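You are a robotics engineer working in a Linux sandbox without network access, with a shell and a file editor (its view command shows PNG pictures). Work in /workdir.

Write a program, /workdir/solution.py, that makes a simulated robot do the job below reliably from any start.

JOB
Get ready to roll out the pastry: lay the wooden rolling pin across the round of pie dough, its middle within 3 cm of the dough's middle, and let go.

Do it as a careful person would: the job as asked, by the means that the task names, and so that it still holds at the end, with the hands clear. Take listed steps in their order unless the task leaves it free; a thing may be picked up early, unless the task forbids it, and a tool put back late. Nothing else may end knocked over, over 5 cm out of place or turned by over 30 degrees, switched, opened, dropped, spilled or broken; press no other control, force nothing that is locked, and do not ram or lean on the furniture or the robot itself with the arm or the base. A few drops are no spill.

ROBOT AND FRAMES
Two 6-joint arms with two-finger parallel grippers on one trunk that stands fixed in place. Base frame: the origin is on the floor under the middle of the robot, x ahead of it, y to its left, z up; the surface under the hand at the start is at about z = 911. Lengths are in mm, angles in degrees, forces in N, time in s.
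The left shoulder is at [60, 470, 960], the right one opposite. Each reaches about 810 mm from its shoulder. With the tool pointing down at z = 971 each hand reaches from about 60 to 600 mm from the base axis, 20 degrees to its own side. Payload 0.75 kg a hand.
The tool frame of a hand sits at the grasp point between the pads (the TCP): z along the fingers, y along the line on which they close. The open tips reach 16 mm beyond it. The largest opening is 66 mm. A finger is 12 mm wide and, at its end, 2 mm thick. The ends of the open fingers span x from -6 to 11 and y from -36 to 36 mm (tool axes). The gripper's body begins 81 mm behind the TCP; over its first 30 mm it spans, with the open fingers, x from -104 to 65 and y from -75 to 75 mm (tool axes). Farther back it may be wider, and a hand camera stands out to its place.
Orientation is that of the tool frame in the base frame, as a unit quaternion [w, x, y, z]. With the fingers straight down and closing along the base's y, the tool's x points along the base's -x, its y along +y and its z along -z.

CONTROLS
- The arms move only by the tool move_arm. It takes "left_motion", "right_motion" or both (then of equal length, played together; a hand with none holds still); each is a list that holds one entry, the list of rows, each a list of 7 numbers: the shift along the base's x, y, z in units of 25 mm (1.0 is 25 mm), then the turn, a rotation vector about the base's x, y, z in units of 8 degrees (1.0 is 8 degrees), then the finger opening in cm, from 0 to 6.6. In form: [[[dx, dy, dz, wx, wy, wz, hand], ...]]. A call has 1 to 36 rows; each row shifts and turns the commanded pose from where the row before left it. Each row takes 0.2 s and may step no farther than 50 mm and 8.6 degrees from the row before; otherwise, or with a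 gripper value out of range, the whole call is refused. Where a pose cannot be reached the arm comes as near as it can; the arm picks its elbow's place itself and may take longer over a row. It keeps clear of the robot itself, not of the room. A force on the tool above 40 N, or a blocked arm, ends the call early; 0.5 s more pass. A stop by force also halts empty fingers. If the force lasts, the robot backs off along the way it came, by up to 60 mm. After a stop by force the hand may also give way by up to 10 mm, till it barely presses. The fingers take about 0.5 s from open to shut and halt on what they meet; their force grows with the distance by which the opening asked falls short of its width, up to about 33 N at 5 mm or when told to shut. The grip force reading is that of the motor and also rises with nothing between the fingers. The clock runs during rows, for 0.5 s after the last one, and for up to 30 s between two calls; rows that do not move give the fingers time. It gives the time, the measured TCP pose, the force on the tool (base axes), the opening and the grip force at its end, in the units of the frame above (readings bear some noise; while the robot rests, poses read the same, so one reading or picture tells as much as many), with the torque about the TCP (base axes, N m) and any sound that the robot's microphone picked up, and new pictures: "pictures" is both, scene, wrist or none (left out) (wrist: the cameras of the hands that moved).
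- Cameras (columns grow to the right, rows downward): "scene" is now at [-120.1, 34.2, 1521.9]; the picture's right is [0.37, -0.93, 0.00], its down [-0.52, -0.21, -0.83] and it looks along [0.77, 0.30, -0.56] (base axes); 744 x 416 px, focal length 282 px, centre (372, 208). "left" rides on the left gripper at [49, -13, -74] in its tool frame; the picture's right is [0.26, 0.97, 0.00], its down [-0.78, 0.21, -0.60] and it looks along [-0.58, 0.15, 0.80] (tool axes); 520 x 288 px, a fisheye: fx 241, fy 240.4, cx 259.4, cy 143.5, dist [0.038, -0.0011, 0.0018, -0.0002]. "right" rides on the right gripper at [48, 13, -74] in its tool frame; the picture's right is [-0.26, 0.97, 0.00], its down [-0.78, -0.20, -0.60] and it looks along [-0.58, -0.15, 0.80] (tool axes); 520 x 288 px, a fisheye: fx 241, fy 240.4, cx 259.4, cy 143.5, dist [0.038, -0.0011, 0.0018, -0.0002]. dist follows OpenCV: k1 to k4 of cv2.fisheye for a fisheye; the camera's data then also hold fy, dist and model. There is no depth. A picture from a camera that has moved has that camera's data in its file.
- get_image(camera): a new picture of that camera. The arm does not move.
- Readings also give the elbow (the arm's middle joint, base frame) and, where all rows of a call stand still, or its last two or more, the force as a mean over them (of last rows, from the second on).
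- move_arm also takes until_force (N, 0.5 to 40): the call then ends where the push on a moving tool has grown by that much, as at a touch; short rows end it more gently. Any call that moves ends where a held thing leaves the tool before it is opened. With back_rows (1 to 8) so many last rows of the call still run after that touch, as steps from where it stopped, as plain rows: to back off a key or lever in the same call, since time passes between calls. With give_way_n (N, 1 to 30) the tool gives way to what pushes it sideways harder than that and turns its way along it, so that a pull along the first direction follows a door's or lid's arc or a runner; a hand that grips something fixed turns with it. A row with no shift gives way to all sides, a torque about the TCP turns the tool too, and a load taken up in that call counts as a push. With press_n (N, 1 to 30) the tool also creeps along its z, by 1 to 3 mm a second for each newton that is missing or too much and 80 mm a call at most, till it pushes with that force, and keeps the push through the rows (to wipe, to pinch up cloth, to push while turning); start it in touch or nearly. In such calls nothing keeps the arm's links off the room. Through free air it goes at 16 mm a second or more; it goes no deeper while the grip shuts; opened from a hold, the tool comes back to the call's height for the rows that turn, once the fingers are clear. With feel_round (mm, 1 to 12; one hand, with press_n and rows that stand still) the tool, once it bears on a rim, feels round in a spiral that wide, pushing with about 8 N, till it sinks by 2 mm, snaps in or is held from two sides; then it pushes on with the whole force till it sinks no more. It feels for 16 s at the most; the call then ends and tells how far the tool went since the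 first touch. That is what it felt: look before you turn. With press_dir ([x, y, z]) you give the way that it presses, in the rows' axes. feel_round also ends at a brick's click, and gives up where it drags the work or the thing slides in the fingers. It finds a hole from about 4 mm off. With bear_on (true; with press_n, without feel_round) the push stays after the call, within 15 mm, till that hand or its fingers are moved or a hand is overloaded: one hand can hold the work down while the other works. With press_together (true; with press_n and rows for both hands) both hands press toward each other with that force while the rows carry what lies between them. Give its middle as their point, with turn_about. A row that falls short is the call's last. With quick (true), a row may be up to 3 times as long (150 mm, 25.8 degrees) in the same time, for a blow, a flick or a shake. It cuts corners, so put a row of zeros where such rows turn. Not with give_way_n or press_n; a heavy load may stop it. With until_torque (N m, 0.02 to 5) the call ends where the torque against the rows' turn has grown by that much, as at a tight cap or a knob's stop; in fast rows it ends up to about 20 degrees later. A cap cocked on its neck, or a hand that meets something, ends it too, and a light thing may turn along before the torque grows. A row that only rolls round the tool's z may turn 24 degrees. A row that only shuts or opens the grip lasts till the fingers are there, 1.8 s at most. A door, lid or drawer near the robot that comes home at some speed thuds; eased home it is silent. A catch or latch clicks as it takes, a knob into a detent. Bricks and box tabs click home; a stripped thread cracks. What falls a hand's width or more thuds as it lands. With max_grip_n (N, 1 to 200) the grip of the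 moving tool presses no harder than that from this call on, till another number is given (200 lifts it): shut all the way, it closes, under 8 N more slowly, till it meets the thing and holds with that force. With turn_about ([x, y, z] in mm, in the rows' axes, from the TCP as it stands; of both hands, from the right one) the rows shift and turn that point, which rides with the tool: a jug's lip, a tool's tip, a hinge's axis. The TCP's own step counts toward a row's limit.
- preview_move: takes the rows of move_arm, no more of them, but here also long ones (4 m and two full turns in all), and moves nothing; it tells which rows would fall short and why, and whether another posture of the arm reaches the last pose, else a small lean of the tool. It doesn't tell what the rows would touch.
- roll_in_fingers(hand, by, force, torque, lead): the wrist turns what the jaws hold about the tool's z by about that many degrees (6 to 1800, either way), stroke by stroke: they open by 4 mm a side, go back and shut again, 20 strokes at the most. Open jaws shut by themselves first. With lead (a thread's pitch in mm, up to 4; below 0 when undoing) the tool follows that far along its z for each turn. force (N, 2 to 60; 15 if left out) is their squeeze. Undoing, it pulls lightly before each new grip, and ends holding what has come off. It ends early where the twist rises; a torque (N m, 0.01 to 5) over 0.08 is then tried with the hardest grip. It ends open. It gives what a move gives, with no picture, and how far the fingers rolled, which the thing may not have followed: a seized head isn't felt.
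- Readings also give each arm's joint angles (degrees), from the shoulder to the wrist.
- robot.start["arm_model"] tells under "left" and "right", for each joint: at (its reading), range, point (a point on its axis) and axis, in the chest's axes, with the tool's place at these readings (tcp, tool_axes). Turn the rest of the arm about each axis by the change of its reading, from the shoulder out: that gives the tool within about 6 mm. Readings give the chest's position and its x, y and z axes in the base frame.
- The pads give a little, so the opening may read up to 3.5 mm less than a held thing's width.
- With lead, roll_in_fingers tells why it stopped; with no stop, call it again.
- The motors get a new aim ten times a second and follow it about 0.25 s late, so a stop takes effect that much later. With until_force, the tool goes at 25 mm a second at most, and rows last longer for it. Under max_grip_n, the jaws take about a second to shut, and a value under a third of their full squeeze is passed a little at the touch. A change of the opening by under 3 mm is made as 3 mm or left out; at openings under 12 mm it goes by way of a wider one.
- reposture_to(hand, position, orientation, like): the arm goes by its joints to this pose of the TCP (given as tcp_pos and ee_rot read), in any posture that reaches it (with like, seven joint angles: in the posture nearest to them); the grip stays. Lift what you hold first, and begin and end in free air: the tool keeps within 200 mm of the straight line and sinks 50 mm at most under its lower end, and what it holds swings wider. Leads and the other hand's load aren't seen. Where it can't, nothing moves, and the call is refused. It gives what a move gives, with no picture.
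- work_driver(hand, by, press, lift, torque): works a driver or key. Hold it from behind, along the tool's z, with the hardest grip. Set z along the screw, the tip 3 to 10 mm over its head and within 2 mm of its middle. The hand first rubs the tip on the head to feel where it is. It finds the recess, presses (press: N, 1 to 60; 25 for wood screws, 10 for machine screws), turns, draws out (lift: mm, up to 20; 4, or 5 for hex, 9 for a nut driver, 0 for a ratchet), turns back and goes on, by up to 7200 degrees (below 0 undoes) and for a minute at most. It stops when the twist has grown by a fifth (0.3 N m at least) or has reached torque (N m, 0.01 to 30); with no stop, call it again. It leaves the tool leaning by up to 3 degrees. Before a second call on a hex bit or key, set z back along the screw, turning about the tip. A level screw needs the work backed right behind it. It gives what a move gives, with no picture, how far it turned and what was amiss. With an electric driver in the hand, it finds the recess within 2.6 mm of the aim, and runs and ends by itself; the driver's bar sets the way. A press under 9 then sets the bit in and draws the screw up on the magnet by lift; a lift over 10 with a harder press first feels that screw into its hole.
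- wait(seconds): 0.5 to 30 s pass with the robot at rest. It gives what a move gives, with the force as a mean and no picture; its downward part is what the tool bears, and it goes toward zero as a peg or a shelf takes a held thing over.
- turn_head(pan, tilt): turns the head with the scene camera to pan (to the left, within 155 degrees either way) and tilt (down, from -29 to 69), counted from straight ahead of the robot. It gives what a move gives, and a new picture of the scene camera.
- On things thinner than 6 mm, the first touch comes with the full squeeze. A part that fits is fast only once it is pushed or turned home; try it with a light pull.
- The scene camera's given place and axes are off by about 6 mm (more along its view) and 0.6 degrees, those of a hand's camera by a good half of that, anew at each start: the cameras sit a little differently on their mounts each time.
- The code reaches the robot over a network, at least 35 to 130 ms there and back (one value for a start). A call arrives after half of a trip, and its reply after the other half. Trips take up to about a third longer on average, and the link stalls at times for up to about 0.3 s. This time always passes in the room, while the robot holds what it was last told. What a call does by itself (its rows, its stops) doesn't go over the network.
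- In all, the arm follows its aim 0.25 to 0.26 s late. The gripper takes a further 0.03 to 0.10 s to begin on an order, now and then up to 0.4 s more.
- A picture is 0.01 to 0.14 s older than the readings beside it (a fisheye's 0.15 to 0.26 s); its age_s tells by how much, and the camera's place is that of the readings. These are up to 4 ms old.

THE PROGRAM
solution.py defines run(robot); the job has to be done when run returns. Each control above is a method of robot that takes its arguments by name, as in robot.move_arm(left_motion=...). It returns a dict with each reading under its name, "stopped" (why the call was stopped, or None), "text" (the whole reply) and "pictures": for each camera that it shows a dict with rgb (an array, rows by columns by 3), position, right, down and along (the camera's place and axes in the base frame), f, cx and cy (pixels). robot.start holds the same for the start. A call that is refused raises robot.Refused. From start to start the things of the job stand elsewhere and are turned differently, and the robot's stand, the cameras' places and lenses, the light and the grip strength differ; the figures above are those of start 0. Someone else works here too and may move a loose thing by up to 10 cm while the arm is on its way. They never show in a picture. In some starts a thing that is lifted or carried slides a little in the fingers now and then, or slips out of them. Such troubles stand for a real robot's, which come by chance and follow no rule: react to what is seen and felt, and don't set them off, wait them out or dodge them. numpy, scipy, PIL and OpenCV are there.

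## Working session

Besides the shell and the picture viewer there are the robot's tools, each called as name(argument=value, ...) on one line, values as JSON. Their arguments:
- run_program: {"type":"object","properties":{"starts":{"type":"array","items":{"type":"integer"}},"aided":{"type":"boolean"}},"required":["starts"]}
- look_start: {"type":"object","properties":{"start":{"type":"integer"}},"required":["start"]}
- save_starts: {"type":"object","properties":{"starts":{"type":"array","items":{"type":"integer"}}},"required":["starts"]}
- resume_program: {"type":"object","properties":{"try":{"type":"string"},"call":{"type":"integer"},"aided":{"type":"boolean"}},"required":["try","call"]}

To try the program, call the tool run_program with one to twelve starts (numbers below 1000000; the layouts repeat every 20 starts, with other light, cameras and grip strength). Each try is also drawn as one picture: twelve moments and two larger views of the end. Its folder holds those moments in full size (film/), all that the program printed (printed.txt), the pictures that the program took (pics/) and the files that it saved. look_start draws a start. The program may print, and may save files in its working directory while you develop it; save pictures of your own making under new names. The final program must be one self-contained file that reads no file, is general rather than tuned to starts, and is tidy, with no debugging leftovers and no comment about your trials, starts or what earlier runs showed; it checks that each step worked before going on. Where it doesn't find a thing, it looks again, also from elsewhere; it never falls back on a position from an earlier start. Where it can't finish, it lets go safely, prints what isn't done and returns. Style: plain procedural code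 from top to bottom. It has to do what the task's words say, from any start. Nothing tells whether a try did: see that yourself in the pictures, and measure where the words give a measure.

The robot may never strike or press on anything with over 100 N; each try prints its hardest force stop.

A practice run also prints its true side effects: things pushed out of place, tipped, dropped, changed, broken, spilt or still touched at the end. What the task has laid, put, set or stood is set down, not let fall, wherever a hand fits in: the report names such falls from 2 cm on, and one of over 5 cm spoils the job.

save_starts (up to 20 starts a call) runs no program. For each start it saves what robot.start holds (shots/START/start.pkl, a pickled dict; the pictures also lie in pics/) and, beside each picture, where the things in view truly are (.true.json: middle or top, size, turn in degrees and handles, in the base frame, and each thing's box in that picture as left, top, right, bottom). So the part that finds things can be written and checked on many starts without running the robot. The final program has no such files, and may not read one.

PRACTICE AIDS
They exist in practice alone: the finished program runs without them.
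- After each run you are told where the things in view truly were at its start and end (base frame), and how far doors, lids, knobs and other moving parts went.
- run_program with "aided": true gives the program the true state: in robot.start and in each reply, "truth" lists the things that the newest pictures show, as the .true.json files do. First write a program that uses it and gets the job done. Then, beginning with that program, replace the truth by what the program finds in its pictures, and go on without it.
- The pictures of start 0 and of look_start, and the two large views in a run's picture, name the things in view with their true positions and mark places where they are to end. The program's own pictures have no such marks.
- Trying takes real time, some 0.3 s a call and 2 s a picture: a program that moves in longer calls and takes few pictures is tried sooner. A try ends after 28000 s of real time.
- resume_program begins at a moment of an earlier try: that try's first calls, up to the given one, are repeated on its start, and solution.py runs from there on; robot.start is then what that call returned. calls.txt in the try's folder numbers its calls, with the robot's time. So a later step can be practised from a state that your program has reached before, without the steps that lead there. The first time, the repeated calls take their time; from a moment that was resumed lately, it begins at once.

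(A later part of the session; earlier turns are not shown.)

run_program(starts=[141510,253511,365512,477513,589514,601515,713516,825517,937518,949519])

```text
start 141510: the program ran to its end; ended at 57 s after 34 calls; force stops 0; side effects: none; picture: runs/029_start141510/film.png
truly, at the start (base frame, mm): rolling pin middle [354.0, 161.0, 931.0], turned -90.0 degrees; pie dough middle [558.0, 78.0, 918.0]; cherry pie middle [371.0, 570.0, 939.0], turned -90.0 degrees; white pie dish middle [371.0, 570.0, 932.0], turned -90.0 degrees; flour bowl middle [616.0, 530.0, 944.0], turned -90.0 degrees; pastry ruler middle [725.0, 360.0, 911.0], turned 165.0 degrees; baking unit top drawer middle [481.0, 240.0, 744.0], slid to 0.0 (shut 0.0, open 420.0); egg wash ramekin middle [576.0, 675.0, 933.0], turned -90.0 degrees; oven mode dial middle [224.0, -362.0, 817.0], turned to 0.0 degrees (shut 0.0, open 270.0); front left hob knob middle [388.0, -428.0, 924.0], turned to 0.0 degrees (shut 0.0, open 180.0)
truly, at the end (base frame, mm): rolling pin middle [566.0, 75.0, 945.0], turned -102.0 degrees; pie dough middle [558.0, 78.0, 918.0]; cherry pie middle [371.0, 570.0, 939.0], turned -90.0 degrees; front left hob knob middle [388.0, -428.0, 924.0], turned to 0.0 degrees (shut 0.0, open 180.0); back left hob knob middle [388.0, -518.0, 924.0], turned to 0.0 degrees (shut 0.0, open 180.0); white pie dish middle [371.0, 570.0, 932.0], turned -90.0 degrees; back right hob knob middle [388.0, -608.0, 924.0], turned to 0.0 degrees (shut 0.0, open 180.0); front right hob knob middle [388.0, -698.0, 924.0], turned to 0.0 degrees (shut 0.0, open 180.0); oven mode dial middle [224.0, -362.0, 817.0], turned to 0.0 degrees (shut 0.0, open 270.0);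 flour bowl middle [616.0, 530.0, 944.0], turned -90.0 degrees; hob grate middle [623.0, -384.0, 931.0], turned -90.0 degrees; egg wash ramekin middle [576.0, 675.0, 933.0], turned -90.0 degrees; oven temperature dial middle [224.0, -702.0, 817.0], turned to 0.0 degrees (shut 0.0, open 260.0)
truly, parts that move: baking unit top drawer slides from 0 (shut) to 420 (open) mm: 0 at the start, 0 to 0 on the way, 0 at the end; oven mode dial turns from 0 (shut) to 270 (open) degrees: 0 at the start, 0 to 0 on the way, 0 at the end; front left hob knob turns from 0 (shut) to 180 (open) degrees: 0 at the start, 0 to 0 on the way, 0 at the end; back left hob knob turns from 0 (shut) to 180 (open) degrees: 0 at the start, 0 to 0 on the way, 0 at the end; back right hob knob turns from 0 (shut) to 180 (open) degrees: 0 at the start, 0 to 0 on the way, 0 at the end; front right hob knob turns from 0 (shut) to 180 (open) degrees: 0 at the start, 0 to 0 on the way, 0 at the end; oven temperature dial turns from 0 (shut) to 260 (open) degrees: 0 at the start, 0 to 0 on the way, 0 at the end
The pin lies across the dough, 12 mm from its middle.

start 253511: the program ran to its end; ended at 57 s after 38 calls; force stops 0; side effects: none; picture: runs/029_start253511/film.png
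truly, at the start (base frame, mm): rolling pin middle [444.0, 116.0, 931.0], turned -90.0 degrees; pie dough middle [563.0, 249.0, 918.0]; front left hob knob middle [388.0, -428.0, 924.0], turned to 0.0 degrees (shut 0.0, open 180.0); back left hob knob middle [388.0, -518.0, 924.0], turned to 0.0 degrees (shut 0.0, open 180.0); back right hob knob middle [388.0, -608.0, 924.0], turned to 0.0 degrees (shut 0.0, open 180.0); cherry pie middle [475.0, 570.0, 939.0], turned -90.0 degrees; white pie dish middle [475.0, 570.0, 932.0], turned -90.0 degrees; front right hob knob middle [388.0, -698.0, 924.0], turned to 0.0 degrees (shut 0.0, open 180.0); oven mode dial middle [224.0, -362.0, 817.0], turned to 0.0 degrees (shut 0.0, open 270.0); baking unit top drawer middle [481.0, 240.0, 744.0], slid to 0.0 (shut 0.0, open 420.0); hob grate middle [624.0, -384.0, 931.0], turned -90.0 degrees; oven temperature dial middle [224.0, -702.0, 817.0], turned to 0.0 degrees (shut 0.0, open 260.0); flour bowl middle [720.0, 530.0, 944.0], turned -90.0 degrees
truly, at the end (base frame, mm): rolling pin middle [571.0, 257.0, 944.0], turned -38.0 degrees; pie dough middle [563.0, 249.0, 918.0]; front left hob knob middle [388.0, -428.0, 924.0], turned to 0.0 degrees (shut 0.0, open 180.0); back left hob knob middle [388.0, -518.0, 924.0], turned to 0.0 degrees (shut 0.0, open 180.0); back right hob knob middle [388.0, -608.0, 924.0], turned to 0.0 degrees (shut 0.0, open 180.0); cherry pie middle [475.0, 570.0, 939.0], turned -90.0 degrees; white pie dish middle [475.0, 570.0, 932.0], turned -90.0 degrees; front right hob knob middle [388.0, -698.0, 924.0], turned to 0.0 degrees (shut 0.0, open 180.0); oven mode dial middle [224.0, -362.0, 817.0], turned to 0.0 degrees (shut 0.0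, open 270.0); hob grate middle [624.0, -384.0, 931.0], turned -90.0 degrees; oven temperature dial middle [224.0, -702.0, 817.0], turned to 0.0 degrees (shut 0.0, open 260.0)
truly, parts that move: front left hob knob turns from 0 (shut) to 180 (open) degrees: 0 at the start, 0 to 0 on the way, 0 at the end; back left hob knob turns from 0 (shut) to 180 (open) degrees: 0 at the start, 0 to 0 on the way, 0 at the end; back right hob knob turns from 0 (shut) to 180 (open) degrees: 0 at the start, 0 to 0 on the way, 0 at the end; front right hob knob turns from 0 (shut) to 180 (open) degrees: 0 at the start, 0 to 0 on the way, 0 at the end; oven mode dial turns from 0 (shut) to 270 (open) degrees: 0 at the start, 0 to 0 on the way, 0 at the end; baking unit top drawer slides from 0 (shut) to 420 (open) mm: 0 at the start, 0 to 0 on the way, 0 at the end; oven temperature dial turns from 0 (shut) to 260 (open) degrees: 0 at the start, 0 to 0 on the way, 0 at the end
The pin lies across the dough, 11 mm from its middle.

start 365512: the program ran to its end; ended at 65 s after 38 calls; force stops 0; side effects: none; picture: runs/029_start365512/film.png
truly, at the start (base frame, mm): rolling pin middle [347.0, 84.0, 931.0], turned -90.0 degrees; pie dough middle [533.0, 183.0, 918.0]; cherry pie middle [490.0, 520.0, 939.0], turned -90.0 degrees; white pie dish middle [490.0, 520.0, 932.0], turned -90.0 degrees; front left hob knob middle [388.0, -478.0, 924.0], turned to 0.0 degrees (shut 0.0, open 180.0); back left hob knob middle [388.0, -568.0, 924.0], turned to 0.0 degrees (shut 0.0, open 180.0); back right hob knob middle [388.0, -658.0, 924.0], turned to 0.0 degrees (shut 0.0, open 180.0); oven mode dial middle [224.0, -412.0, 817.0], turned to 0.0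 degrees (shut 0.0, open 270.0); front right hob knob middle [388.0, -748.0, 924.0], turned to 0.0 degrees (shut 0.0, open 180.0); flour bowl middle [735.0, 480.0, 944.0], turned -90.0 degrees; hob grate middle [624.0, -434.0, 931.0], turned -90.0 degrees; baking unit top drawer middle [481.0, 190.0, 744.0], slid to 0.0 (shut 0.0, open 420.0); egg wash ramekin middle [695.0, 625.0, 933.0], turned -90.0 degrees; oven temperature dial middle [224.0, -752.0, 817.0], turned to 0.0 degrees (shut 0.0, open 260.0)
truly, at the end (base frame, mm): rolling pin middle [541.0, 179.0, 943.0], turned -136.0 degrees; pie dough middle [533.0, 183.0, 918.0]; front left hob knob middle [388.0, -478.0, 924.0], turned to 0.0 degrees (shut 0.0, open 180.0); back left hob knob middle [388.0, -568.0, 924.0], turned to 0.0 degrees (shut 0.0, open 180.0); cherry pie middle [490.0, 520.0, 939.0], turned -90.0 degrees; white pie dish middle [490.0, 520.0, 932.0], turned -90.0 degrees; back right hob knob middle [388.0, -658.0, 924.0], turned to 0.0 degrees (shut 0.0, open 180.0); oven mode dial middle [224.0, -412.0, 817.0], turned to 0.0 degrees (shut 0.0, open 270.0); front right hob knob middle [388.0, -748.0, 924.0], turned to 0.0 degrees (shut 0.0, open 180.0); hob grate middle [624.0, -434.0, 931.0], turned -90.0 degrees
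truly, parts that move: front left hob knob turns from 0 (shut) to 180 (open) degrees: 0 at the start, 0 to 0 on the way, 0 at the end; back left hob knob turns from 0 (shut) to 180 (open) degrees: 0 at the start, 0 to 0 on the way, 0 at the end; back right hob knob turns from 0 (shut) to 180 (open) degrees: 0 at the start, 0 to 0 on the way, 0 at the end; oven mode dial turns from 0 (shut) to 270 (open) degrees: 0 at the start, 0 to 0 on the way, 0 at the end; front right hob knob turns from 0 (shut) to 180 (open) degrees: 0 at the start, 0 to 0 on the way, 0 at the end; baking unit top drawer slides from 0 (shut) to 420 (open) mm: 0 at the start, 0 to 0 on the way, 0 at the end; oven temperature dial turns from 0 (shut) to 260 (open) degrees: 0 at the start, 0 to 0 on the way, 0 at the end
The pin lies across the dough, 8 mm from its middle.

start 477513: the program ran to its end; ended at 56 s after 33 calls; force stops 0; side effects: none; picture: runs/029_start477513/film.png
truly, at the start (base frame, mm): rolling pin middle [295.0, 122.0, 931.0], turned -90.0 degrees; pie dough middle [434.0, 25.0, 918.0]; cherry pie middle [373.0, 520.0, 939.0], turned -90.0 degrees; white pie dish middle [373.0, 520.0, 932.0], turned -90.0 degrees; baking unit top drawer middle [481.0, 190.0, 744.0], slid to 0.0 (shut 0.0, open 420.0)
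truly, at the end (base frame, mm): rolling pin middle [434.0, 22.0, 943.0], turned -113.0 degrees; pie dough middle [434.0, 25.0, 918.0]; cherry pie middle [373.0, 520.0, 939.0], turned -90.0 degrees; white pie dish middle [373.0, 520.0, 932.0], turned -90.0 degrees; front left hob knob middle [388.0, -478.0, 924.0], turned to 0.0 degrees (shut 0.0, open 180.0); back left hob knob middle [388.0, -568.0, 924.0], turned to 0.0 degrees (shut 0.0, open 180.0); back right hob knob middle [388.0, -658.0, 924.0], turned to 0.0 degrees (shut 0.0, open 180.0); oven mode dial middle [224.0, -412.0, 817.0], turned to 0.0 degrees (shut 0.0, open 270.0); front right hob knob middle [388.0, -748.0, 924.0], turned to 0.0 degrees (shut 0.0, open 180.0); flour bowl middle [618.0, 480.0, 944.0], turned -90.0 degrees; hob grate middle [623.0, -434.0, 931.0], turned -90.0 degrees; egg wash ramekin middle [578.0, 625.0, 933.0], turned -90.0 degrees; pastry strip middle [321.0, 846.0, 916.0]; pastry strip middle [274.0, 847.0, 916.0]
truly, parts that move: baking unit top drawer slides from 0 (shut) to 420 (open) mm: 0 at the start, 0 to 0 on the way, 0 at the end; front left hob knob turns from 0 (shut) to 180 (open) degrees: 0 at the start, 0 to 0 on the way, 0 at the end; back left hob knob turns from 0 (shut) to 180 (open) degrees: 0 at the start, 0 to 0 on the way, 0 at the end; back right hob knob turns from 0 (shut) to 180 (open) degrees: 0 at the start, 0 to 0 on the way, 0 at the end; oven mode dial turns from 0 (shut) to 270 (open) degrees: 0 at the start, 0 to 0 on the way, 0 at the end; front right hob knob turns from 0 (shut) to 180 (open) degrees: 0 at the start, 0 to 0 on the way, 0 at the end; oven temperature dial turns from 0 (shut) to 260 (open) degrees: 0 at the start, 0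 to 0 on the way, 0 at the end
The pin lies across the dough, 6 mm from its middle.

start 589514: the program ran to its end; ended at 63 s after 39 calls; force stops 0; side effects: none; picture: runs/029_start589514/film.png
truly, at the start (base frame, mm): rolling pin middle [398.0, -40.0, 931.0], turned -90.0 degrees; pie dough middle [674.0, -56.0, 918.0]; cherry pie middle [485.0, 387.0, 939.0], turned -90.0 degrees; white pie dish middle [485.0, 387.0, 932.0], turned -90.0 degrees; baking unit top drawer middle [531.0, 90.0, 744.0], slid to 0.0 (shut 0.0, open 420.0); oven mode dial middle [274.0, -512.0, 817.0], turned to 0.0 degrees (shut 0.0, open 270.0)
truly, at the end (base frame, mm): rolling pin middle [668.0, -60.0, 945.0], turned -86.0 degrees; pie dough middle [674.0, -56.0, 918.0]; front left hob knob middle [438.0, -578.0, 924.0], turned to 0.0 degrees (shut 0.0, open 180.0); cherry pie middle [485.0, 387.0, 939.0], turned -90.0 degrees; white pie dish middle [485.0, 387.0, 932.0], turned -90.0 degrees; back left hob knob middle [438.0, -668.0, 924.0], turned to 0.0 degrees (shut 0.0, open 180.0); oven mode dial middle [274.0, -512.0, 817.0], turned to 0.0 degrees (shut 0.0, open 270.0); pastry strip middle [386.0, 714.0, 916.0]; pastry strip middle [433.0, 713.0, 916.0]; pastry strip middle [477.0, 717.0, 916.0]; back right hob knob middle [438.0, -758.0, 924.0], turned to 0.0 degrees (shut 0.0, open 180.0); pastry strip middle [526.0, 714.0, 916.0]; baking sheet middle [550.0, 715.0, 919.0], turned 0.0 degrees; hob grate middle [674.0, -534.0, 931.0], turned -90.0 degrees
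truly, parts that move: baking unit top drawer slides from 0 (shut) to 420 (open) mm: 0 at the start, 0 to 0 on the way, 0 at the end; oven mode dial turns from 0 (shut) to 270 (open) degrees: 0 at the start, 0 to 0 on the way, 0 at the end; front left hob knob turns from 0 (shut) to 180 (open) degrees: 0 at the start, 0 to 0 on the way, 0 at the end; back left hob knob turns from 0 (shut) to 180 (open) degrees: 0 at the start, 0 to 0 on the way, 0 at the end; back right hob knob turns from 0 (shut) to 180 (open) degrees: 0 at the start, 0 to 0 on the way, 0 at the end
The pin lies across the dough, 8 mm from its middle.

start 601515: the program ran to its end; ended at 55 s after 35 calls; force stops 0; side effects: none; picture: runs/029_start601515/film.png
truly, at the start (base frame, mm): rolling pin middle [337.0, 112.0, 931.0], turned -90.0 degrees; pie dough middle [461.0, 97.0, 918.0]; front left hob knob middle [388.0, -478.0, 924.0], turned to 0.0 degrees (shut 0.0, open 180.0); back left hob knob middle [388.0, -568.0, 924.0], turned to 0.0 degrees (shut 0.0, open 180.0); back right hob knob middle [388.0, -658.0, 924.0], turned to 0.0 degrees (shut 0.0, open 180.0); oven mode dial middle [224.0, -412.0, 817.0], turned to 0.0 degrees (shut 0.0, open 270.0); front right hob knob middle [388.0, -748.0, 924.0], turned to 0.0 degrees (shut 0.0, open 180.0); cherry pie middle [358.0, 520.0, 939.0], turned -90.0 degrees; white pie dish middle [358.0, 520.0, 932.0], turned -90.0 degrees; hob grate middle [624.0, -434.0, 931.0], turned -90.0 degrees; baking unit top drawer middle [481.0, 190.0, 744.0], slid to 0.0 (shut 0.0, open 420.0); oven temperature dial middle [224.0, -752.0, 817.0], turned to 0.0 degrees (shut 0.0, open 260.0)
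truly, at the end (base frame, mm): rolling pin middle [465.0, 100.0, 945.0], turned -99.0 degrees; pie dough middle [461.0, 97.0, 918.0]; cherry pie middle [358.0, 520.0, 939.0], turned -90.0 degrees; white pie dish middle [358.0, 520.0, 932.0], turned -90.0 degrees; front left hob knob middle [388.0, -478.0, 924.0], turned to 0.0 degrees (shut 0.0, open 180.0); back left hob knob middle [388.0, -568.0, 924.0], turned to 0.0 degrees (shut 0.0, open 180.0); back right hob knob middle [388.0, -658.0, 924.0], turned to 0.0 degrees (shut 0.0, open 180.0); oven mode dial middle [224.0, -412.0, 817.0], turned to 0.0 degrees (shut 0.0, open 270.0); flour bowl middle [603.0, 480.0, 944.0], turned -90.0 degrees; front right hob knob middle [388.0, -748.0, 924.0], turned to 0.0 degrees (shut 0.0, open 180.0); egg wash ramekin middle [563.0, 625.0, 933.0], turned -90.0 degrees; hob grate middle [624.0, -434.0, 931.0], turned -90.0 degrees
truly, parts that move: front left hob knob turns from 0 (shut) to 180 (open) degrees: 0 at the start, 0 to 0 on the way, 0 at the end; back left hob knob turns from 0 (shut) to 180 (open) degrees: 0 at the start, 0 to 0 on the way, 0 at the end; back right hob knob turns from 0 (shut) to 180 (open) degrees: 0 at the start, 0 to 0 on the way, 0 at the end; oven mode dial turns from 0 (shut) to 270 (open) degrees: 0 at the start, 0 to 0 on the way, 0 at the end; front right hob knob turns from 0 (shut) to 180 (open) degrees: 0 at the start, 0 to 0 on the way, 0 at the end; baking unit top drawer slides from 0 (shut) to 420 (open) mm: 0 at the start, 0 to 0 on the way, 0 at the end; oven temperature dial turns from 0 (shut) to 260 (open) degrees: 0 at the start, 0 to 0 on the way, 0 at the end
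The pin lies across the dough, 5 mm from its middle.

start 713516: the program ran to its end; ended at 55 s after 37 calls; force stops 0; side effects: none; picture: runs/029_start713516/film.png
truly, at the start (base frame, mm): rolling pin middle [307.0, 33.0, 931.0], turned -90.0 degrees; pie dough middle [523.0, 106.0, 918.0]; cherry pie middle [402.0, 520.0, 939.0], turned -90.0 degrees; white pie dish middle [402.0, 520.0, 932.0], turned -90.0 degrees; baking unit top drawer middle [481.0, 190.0, 744.0], slid to 0.0 (shut 0.0, open 420.0)
truly, at the end (base frame, mm): rolling pin middle [530.0, 102.0, 944.0], turned -105.0 degrees; pie dough middle [523.0, 106.0, 918.0]; cherry pie middle [402.0, 520.0, 939.0], turned -90.0 degrees; front left hob knob middle [388.0, -478.0, 924.0], turned to 0.0 degrees (shut 0.0, open 180.0); white pie dish middle [402.0, 520.0, 932.0], turned -90.0 degrees; back left hob knob middle [388.0, -568.0, 924.0], turned to 0.0 degrees (shut 0.0, open 180.0); back right hob knob middle [388.0, -658.0, 924.0], turned to 0.0 degrees (shut 0.0, open 180.0); oven mode dial middle [224.0, -412.0, 817.0], turned to 0.0 degrees (shut 0.0, open 270.0); front right hob knob middle [388.0, -748.0, 924.0], turned to 0.0 degrees (shut 0.0, open 180.0); hob grate middle [624.0, -434.0, 931.0], turned -90.0 degrees; flour bowl middle [647.0, 480.0, 944.0], turned -90.0 degrees; egg wash ramekin middle [607.0, 625.0, 933.0], turned -90.0 degrees
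truly, parts that move: baking unit top drawer slides from 0 (shut) to 420 (open) mm: 0 at the start, 0 to 0 on the way, 0 at the end; front left hob knob turns from 0 (shut) to 180 (open) degrees: 0 at the start, 0 to 0 on the way, 0 at the end; back left hob knob turns from 0 (shut) to 180 (open) degrees: 0 at the start, 0 to 0 on the way, 0 at the end; back right hob knob turns from 0 (shut) to 180 (open) degrees: 0 at the start, 0 to 0 on the way, 0 at the end; oven mode dial turns from 0 (shut) to 270 (open) degrees: 0 at the start, 0 to 0 on the way, 0 at the end; front right hob knob turns from 0 (shut) to 180 (open) degrees: 0 at the start, 0 to 0 on the way, 0 at the end
The pin lies across the dough, 12 mm from its middle.

start 825517: the program ran to its end; ended at 57 s after 35 calls; force stops 0; side effects: none; picture: runs/029_start825517/film.png
truly, at the start (base frame, mm): rolling pin middle [329.0, 198.0, 931.0], turned -90.0 degrees; pie dough middle [453.0, 189.0, 918.0]; back left hob knob middle [388.0, -468.0, 924.0], turned to 0.0 degrees (shut 0.0, open 180.0); front left hob knob middle [388.0, -378.0, 924.0], turned to 0.0 degrees (shut 0.0, open 180.0); back right hob knob middle [388.0, -558.0, 924.0], turned to 0.0 degrees (shut 0.0, open 180.0); front right hob knob middle [388.0, -648.0, 924.0], turned to 0.0 degrees (shut 0.0, open 180.0); cherry pie middle [363.0, 620.0, 939.0], turned -90.0 degrees; white pie dish middle [363.0, 620.0, 932.0], turned -90.0 degrees; oven mode dial middle [224.0, -312.0, 817.0], turned to 0.0 degrees (shut 0.0, open 270.0); flour bowl middle [608.0, 580.0, 944.0], turned -90.0 degrees; oven temperature dial middle [224.0, -652.0, 817.0], turned to 0.0 degrees (shut 0.0, open 260.0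); hob grate middle [624.0, -334.0, 931.0], turned -90.0 degrees; baking unit top drawer middle [481.0, 290.0, 744.0], slid to 0.0 (shut 0.0, open 420.0); pastry ruler middle [717.0, 410.0, 911.0], turned 165.0 degrees; hob grate middle [624.0, -692.0, 931.0], turned -90.0 degrees
truly, at the end (base frame, mm): rolling pin middle [464.0, 190.0, 944.0], turned -105.0 degrees; pie dough middle [453.0, 189.0, 918.0]; back left hob knob middle [388.0, -468.0, 924.0], turned to 0.0 degrees (shut 0.0, open 180.0); cherry pie middle [363.0, 620.0, 939.0], turned -90.0 degrees; front left hob knob middle [388.0, -378.0, 924.0], turned to 0.0 degrees (shut 0.0, open 180.0); back right hob knob middle [388.0, -558.0, 924.0], turned to 0.0 degrees (shut 0.0, open 180.0); white pie dish middle [363.0, 620.0, 932.0], turned -90.0 degrees; front right hob knob middle [388.0, -648.0, 924.0], turned to 0.0 degrees (shut 0.0, open 180.0); flour bowl middle [608.0, 580.0, 944.0], turned -90.0 degrees; oven mode dial middle [224.0, -312.0, 817.0], turned to 0.0 degrees (shut 0.0, open 270.0); oven temperature dial middle [224.0, -652.0, 817.0], turned to 0.0 degrees (shut 0.0, open 260.0); hob grate middle [624.0, -334.0, 931.0], turned -90.0 degrees; egg wash ramekin middle [568.0, 725.0, 933.0], turned -90.0 degrees
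truly, parts that move: back left hob knob turns from 0 (shut) to 180 (open) degrees: 0 at the start, 0 to 0 on the way, 0 at the end; front left hob knob turns from 0 (shut) to 180 (open) degrees: 0 at the start, 0 to 0 on the way, 0 at the end; back right hob knob turns from 0 (shut) to 180 (open) degrees: 0 at the start, 0 to 0 on the way, 0 at the end; front right hob knob turns from 0 (shut) to 180 (open) degrees: 0 at the start, 0 to 0 on the way, 0 at the end; oven mode dial turns from 0 (shut) to 270 (open) degrees: 0 at the start, 0 to 0 on the way, 0 at the end; oven temperature dial turns from 0 (shut) to 260 (open) degrees: 0 at the start, 0 to 0 on the way, 0 at the end; baking unit top drawer slides from 0 (shut) to 420 (open) mm: 0 at the start, 0 to 0 on the way, 0 at the end
The pin lies across the dough, 10 mm from its middle.

start 937518: the program ran to its end; ended at 64 s after 40 calls; force stops 0; side effects: none; picture: runs/029_start937518/film.png
truly, at the start (base frame, mm): rolling pin middle [394.0, 172.0, 931.0], turned -90.0 degrees; pie dough middle [565.0, 20.0, 918.0]; oven mode dial middle [274.0, -362.0, 817.0], turned to 0.0 degrees (shut 0.0, open 270.0); baking unit top drawer middle [531.0, 240.0, 744.0], slid to 0.0 (shut 0.0, open 420.0); front left hob knob middle [438.0, -428.0, 924.0], turned to 0.0 degrees (shut 0.0, open 180.0); cherry pie middle [431.0, 570.0, 939.0], turned -90.0 degrees
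truly, at the end (base frame, mm): rolling pin middle [556.0, 19.0, 944.0], turned -133.0 degrees; pie dough middle [565.0, 20.0, 918.0]; front left hob knob middle [438.0, -428.0, 924.0], turned to 0.0 degrees (shut 0.0, open 180.0); back left hob knob middle [438.0, -518.0, 924.0], turned to 0.0 degrees (shut 0.0, open 180.0); cherry pie middle [431.0, 570.0, 939.0], turned -90.0 degrees; white pie dish middle [431.0, 570.0, 932.0], turned -90.0 degrees; back right hob knob middle [438.0, -608.0, 924.0], turned to 0.0 degrees (shut 0.0, open 180.0); front right hob knob middle [438.0, -698.0, 924.0], turned to 0.0 degrees (shut 0.0, open 180.0); oven mode dial middle [274.0, -362.0, 817.0], turned to 0.0 degrees (shut 0.0, open 270.0); oven temperature dial middle [274.0, -702.0, 817.0], turned to 0.0 degrees (shut 0.0, open 260.0)
truly, parts that move: oven mode dial turns from 0 (shut) to 270 (open) degrees: 0 at the start, 0 to 0 on the way, 0 at the end; baking unit top drawer slides from 0 (shut) to 420 (open) mm: 0 at the start, 0 to 0 on the way, 0 at the end; front left hob knob turns from 0 (shut) to 180 (open) degrees: 0 at the start, 0 to 0 on the way, 0 at the end; back left hob knob turns from 0 (shut) to 180 (open) degrees: 0 at the start, 0 to 0 on the way, 0 at the end; back right hob knob turns from 0 (shut) to 180 (open) degrees: 0 at the start, 0 to 0 on the way, 0 at the end; front right hob knob turns from 0 (shut) to 180 (open) degrees: 0 at the start, 0 to 0 on the way, 0 at the end; oven temperature dial turns from 0 (shut) to 260 (open) degrees: 0 at the start, 0 to 0 on the way, 0 at the end
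The pin lies across the dough, 6 mm from its middle.

start 949519: the program ran to its end; ended at 58 s after 36 calls; force stops 0; side effects: none; picture: runs/029_start949519/film.png
truly, at the start (base frame, mm): rolling pin middle [299.0, 59.0, 931.0], turned -90.0 degrees; pie dough middle [635.0, 166.0, 918.0]; front left hob knob middle [388.0, -478.0, 924.0], turned to 0.0 degrees (shut 0.0, open 180.0); back left hob knob middle [388.0, -568.0, 924.0], turned to 0.0 degrees (shut 0.0, open 180.0); back right hob knob middle [388.0, -658.0, 924.0], turned to 0.0 degrees (shut 0.0, open 180.0); oven mode dial middle [224.0, -412.0, 817.0], turned to 0.0 degrees (shut 0.0, open 270.0); cherry pie middle [435.0, 561.0, 939.0], turned -90.0 degrees; white pie dish middle [435.0, 561.0, 932.0], turned -90.0 degrees; front right hob knob middle [388.0, -748.0, 924.0], turned to 0.0 degrees (shut 0.0, open 180.0); hob grate middle [624.0, -434.0, 931.0], turned -90.0 degrees; baking unit top drawer middle [481.0, 190.0, 744.0], slid to 0.0 (shut 0.0, open 420.0); oven temperature dial middle [224.0, -752.0, 817.0], turned to 0.0 degrees (shut 0.0, open 260.0)
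truly, at the end (base frame, mm): rolling pin middle [635.0, 170.0, 944.0], turned -108.0 degrees; pie dough middle [635.0, 166.0, 918.0]; front left hob knob middle [388.0, -478.0, 924.0], turned to 0.0 degrees (shut 0.0, open 180.0); cherry pie middle [435.0, 561.0, 939.0], turned -90.0 degrees; back left hob knob middle [388.0, -568.0, 924.0], turned to 0.0 degrees (shut 0.0, open 180.0); white pie dish middle [435.0, 561.0, 932.0], turned -90.0 degrees; back right hob knob middle [388.0, -658.0, 924.0], turned to 0.0 degrees (shut 0.0, open 180.0); oven mode dial middle [224.0, -412.0, 817.0], turned to 0.0 degrees (shut 0.0, open 270.0); front right hob knob middle [388.0, -748.0, 924.0], turned to 0.0 degrees (shut 0.0, open 180.0); hob grate middle [624.0, -434.0, 931.0], turned -90.0 degrees; flour bowl middle [680.0, 521.0, 944.0], turned -90.0 degrees
truly, parts that move: front left hob knob turns from 0 (shut) to 180 (open) degrees: 0 at the start, 0 to 0 on the way, 0 at the end; back left hob knob turns from 0 (shut) to 180 (open) degrees: 0 at the start, 0 to 0 on the way, 0 at the end; back right hob knob turns from 0 (shut) to 180 (open) degrees: 0 at the start, 0 to 0 on the way, 0 at the end; oven mode dial turns from 0 (shut) to 270 (open) degrees: 0 at the start, 0 to 0 on the way, 0 at the end; front right hob knob turns from 0 (shut) to 180 (open) degrees: 0 at the start, 0 to 0 on the way, 0 at the end; baking unit top drawer slides from 0 (shut) to 420 (open) mm: 0 at the start, 0 to 0 on the way, 0 at the end; oven temperature dial turns from 0 (shut) to 260 (open) degrees: 0 at the start, 0 to 0 on the way, 0 at the end
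The pin lies across the dough, 2 mm from its middle.
```

```bash
cd /workdir && cmp solution.py good_v5.py && echo same && wc -l solution.py && python -c "import ast;ast.parse(open('solution.py').read());print('parses')" && grep -nE "open\(|pickle|imwrite|\.save\(|truth" solution.py; echo ---; cat runs/028_start129509/printed.txt; echo ---; cut -c1-170 runs/028_start129509/calls.txt; echo ---; for d in runs/028_* runs/029_*; do echo "$d: $(tr '\n' '|' < $d/printed.txt | cut -c1-200)"; done
```

```text
same
773 solution.py
parses
---
The pin lies across the dough, 5 mm from its middle.
---
1 2.8 s move_arm
2 4.2 s turn_head
3 10.3 s move_arm
4 11.3 s move_arm
5 12.4 s move_arm
6 14.4 s move_arm
7 15.5 s move_arm
8 17.6 s move_arm
9 18.6 s move_arm
10 20.9 s move_arm
11 21.8 s move_arm
12 22.6 s move_arm
13 23.5 s move_arm
14 24.9 s move_arm
15 26.4 s move_arm
16 27.7 s move_arm
17 28.8 s move_arm
18 28.9 s get_image
19 30.4 s move_arm
20 32.3 s move_arm
21 34.0 s move_arm
22 35.6 s move_arm
23 37.2 s move_arm
24 38.7 s move_arm
25 39.7 s move_arm
26 39.9 s get_image
27 43.9 s move_arm
28 47.5 s move_arm
29 51.2 s move_arm
30 51.3 s get_image
31 51.6 s get_image
32 53.7 s move_arm
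33 55.1 s move_arm
34 56.1 s move_arm
35 57.1 s move_arm
36 57.2 s get_image
37 61.2 s move_arm
38 64.9 s move_arm
39 68.6 s move_arm
40 68.7 s get_image
41 71.2 s move_arm
42 72.1 s move_arm
43 73.2 s move_arm
44 74.3 s move_arm
45 75.4 s move_arm
46 77.1 s move_arm
47 81.3 s move_arm
48 82.4 s turn_head
---
runs/028_start105507: The pin lies across the dough, 13 mm from its middle.|
runs/028_start117508: The pin lies across the dough, 8 mm from its middle.|
runs/028_start129509: The pin lies across the dough, 5 mm from its middle.|
runs/028_start21500: The pin lies across the dough, 12 mm from its middle.|
runs/028_start33501: The pin lies across the dough, 9 mm from its middle.|
runs/028_start45502: The pin lies across the dough, 10 mm from its middle.|
runs/028_start57503: The pin lies across the dough, 1 mm from its middle.|
runs/028_start69504: The pin lies across the dough, 9 mm from its middle.|
runs/028_start81505: The pin lies across the dough, 2 mm from its middle.|
runs/028_start93506: The pin lies across the dough, 5 mm from its middle.|
runs/029_start141510: The pin lies across the dough, 12 mm from its middle.|
runs/029_start253511: The pin lies across the dough, 11 mm from its middle.|
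runs/029_start365512: The pin lies across the dough, 8 mm from its middle.|
runs/029_start477513: The pin lies across the dough, 6 mm from its middle.|
runs/029_start589514: The pin lies across the dough, 8 mm from its middle.|
runs/029_start601515: The pin lies across the dough, 5 mm from its middle.|
runs/029_start713516: The pin lies across the dough, 12 mm from its middle.|
runs/029_start825517: The pin lies across the dough, 10 mm from its middle.|
runs/029_start937518: The pin lies across the dough, 6 mm from its middle.|
runs/029_start949519: The pin lies across the dough, 2 mm from its middle.|
```

```bash
cd /workdir && python - <<'E'
import glob
from PIL import Image, ImageDraw
ds=sorted(glob.glob('runs/028_*'))+sorted(glob.glob('runs/029_*'))
ds=[d for d in ds if glob.glob(d+'/pics/*_scene.png')]
W,H=496,277
M=Image.new('RGB',(W*4,H*5))
for i,d in enumerate(ds):
    p=sorted(glob.glob(d+'/pics/*_scene.png'))[-1]
    im=Image.open(p).convert('RGB').resize((W,H))
    ImageDraw.Draw(im).text((4,4),d.split('/')[-1],fill=(255,0,0))
    M.paste(im,((i%4)*W,(i//4)*H))
M.save('/tmp/final_montage.png');print(len(ds))
E
```

```text
20
```

View /tmp/final_montage.png

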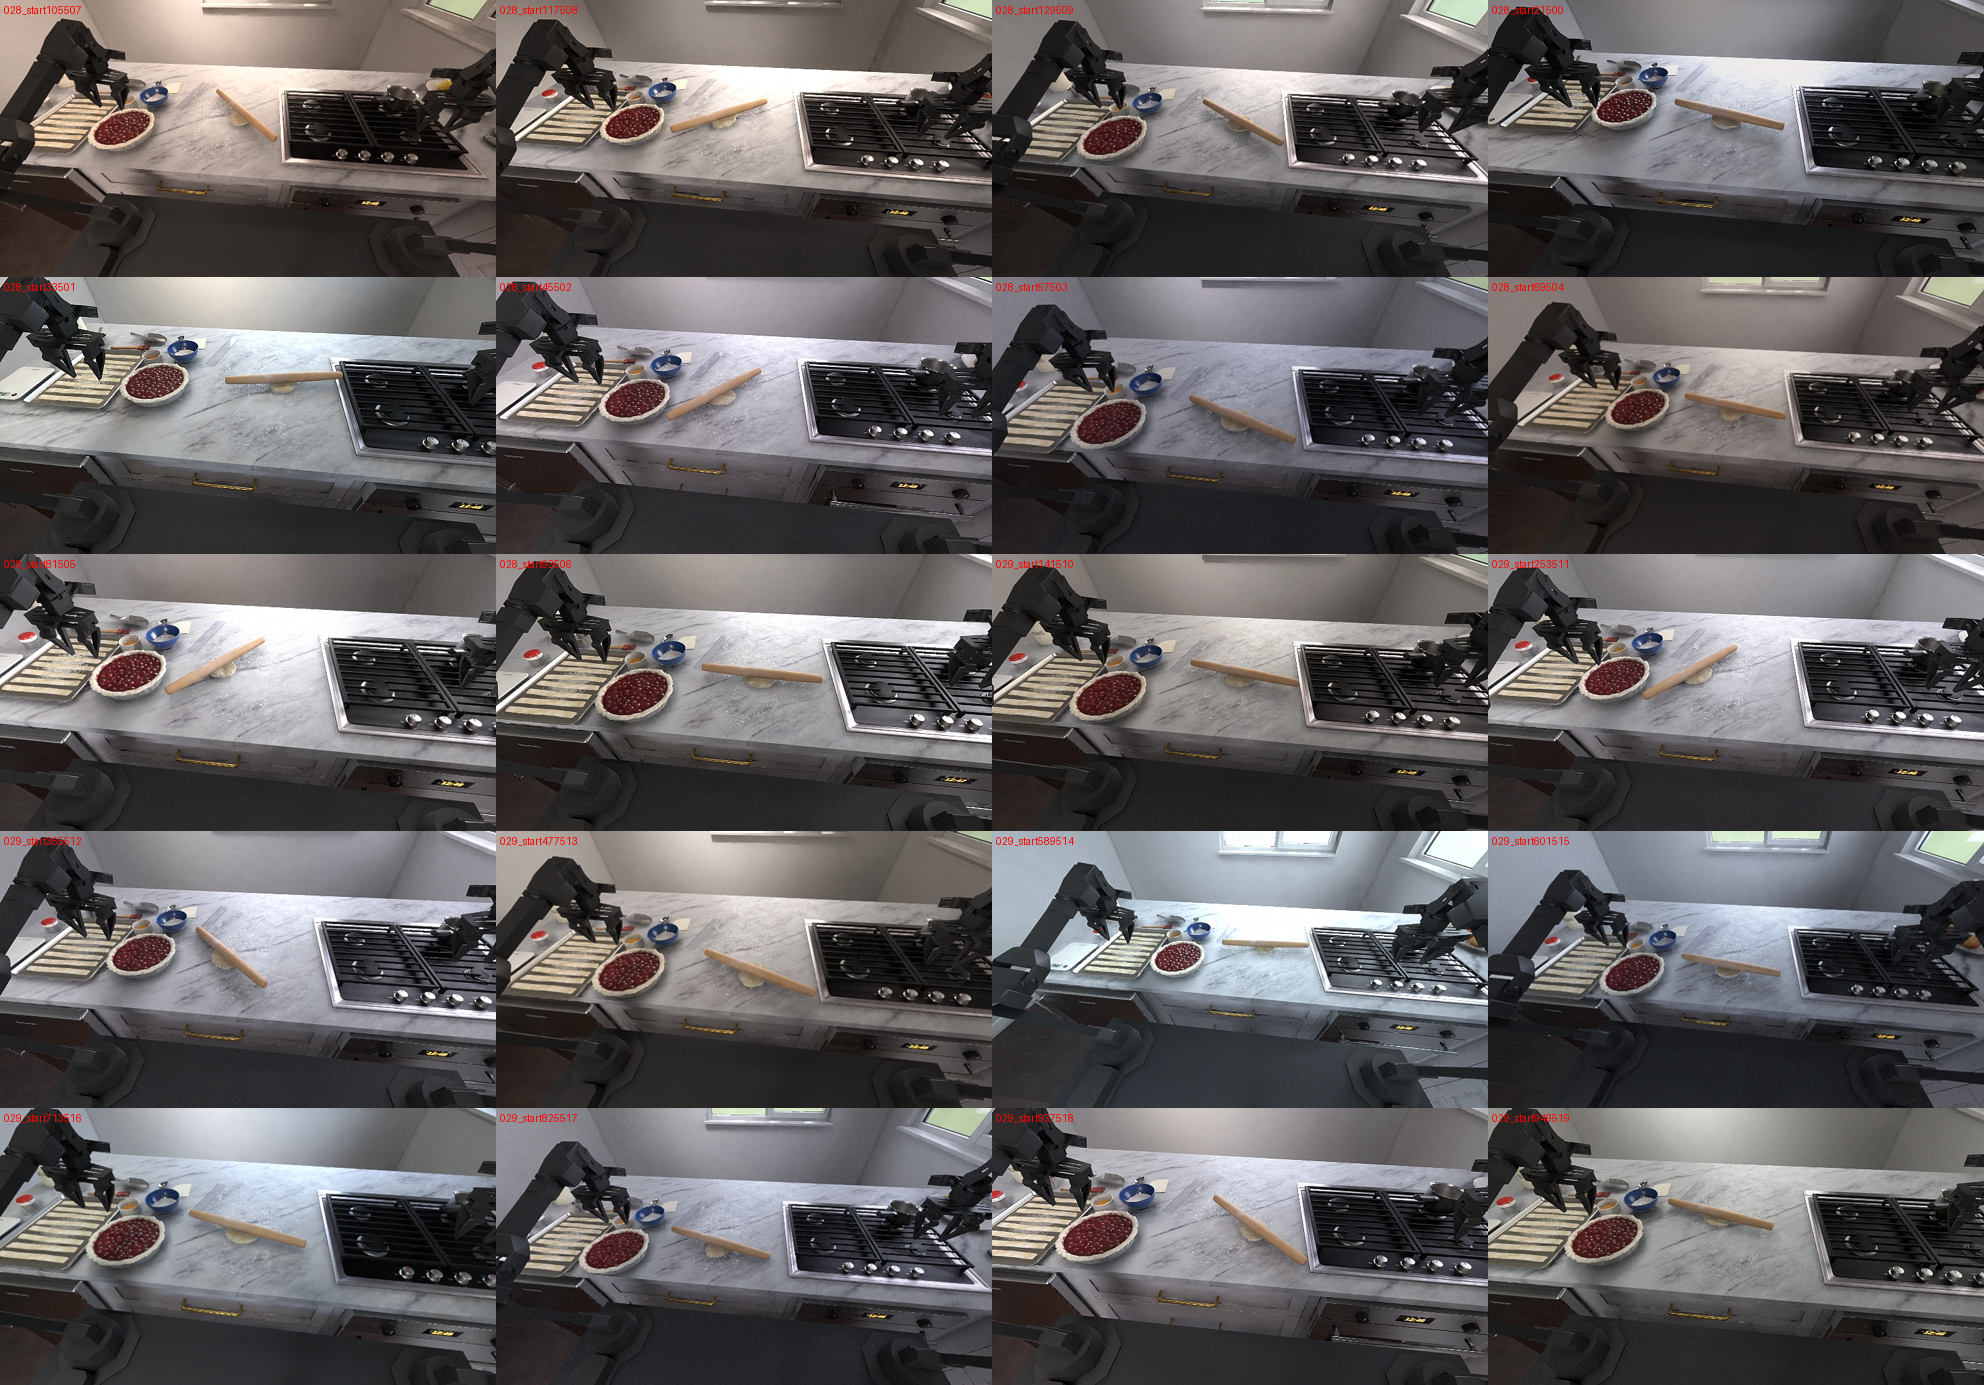

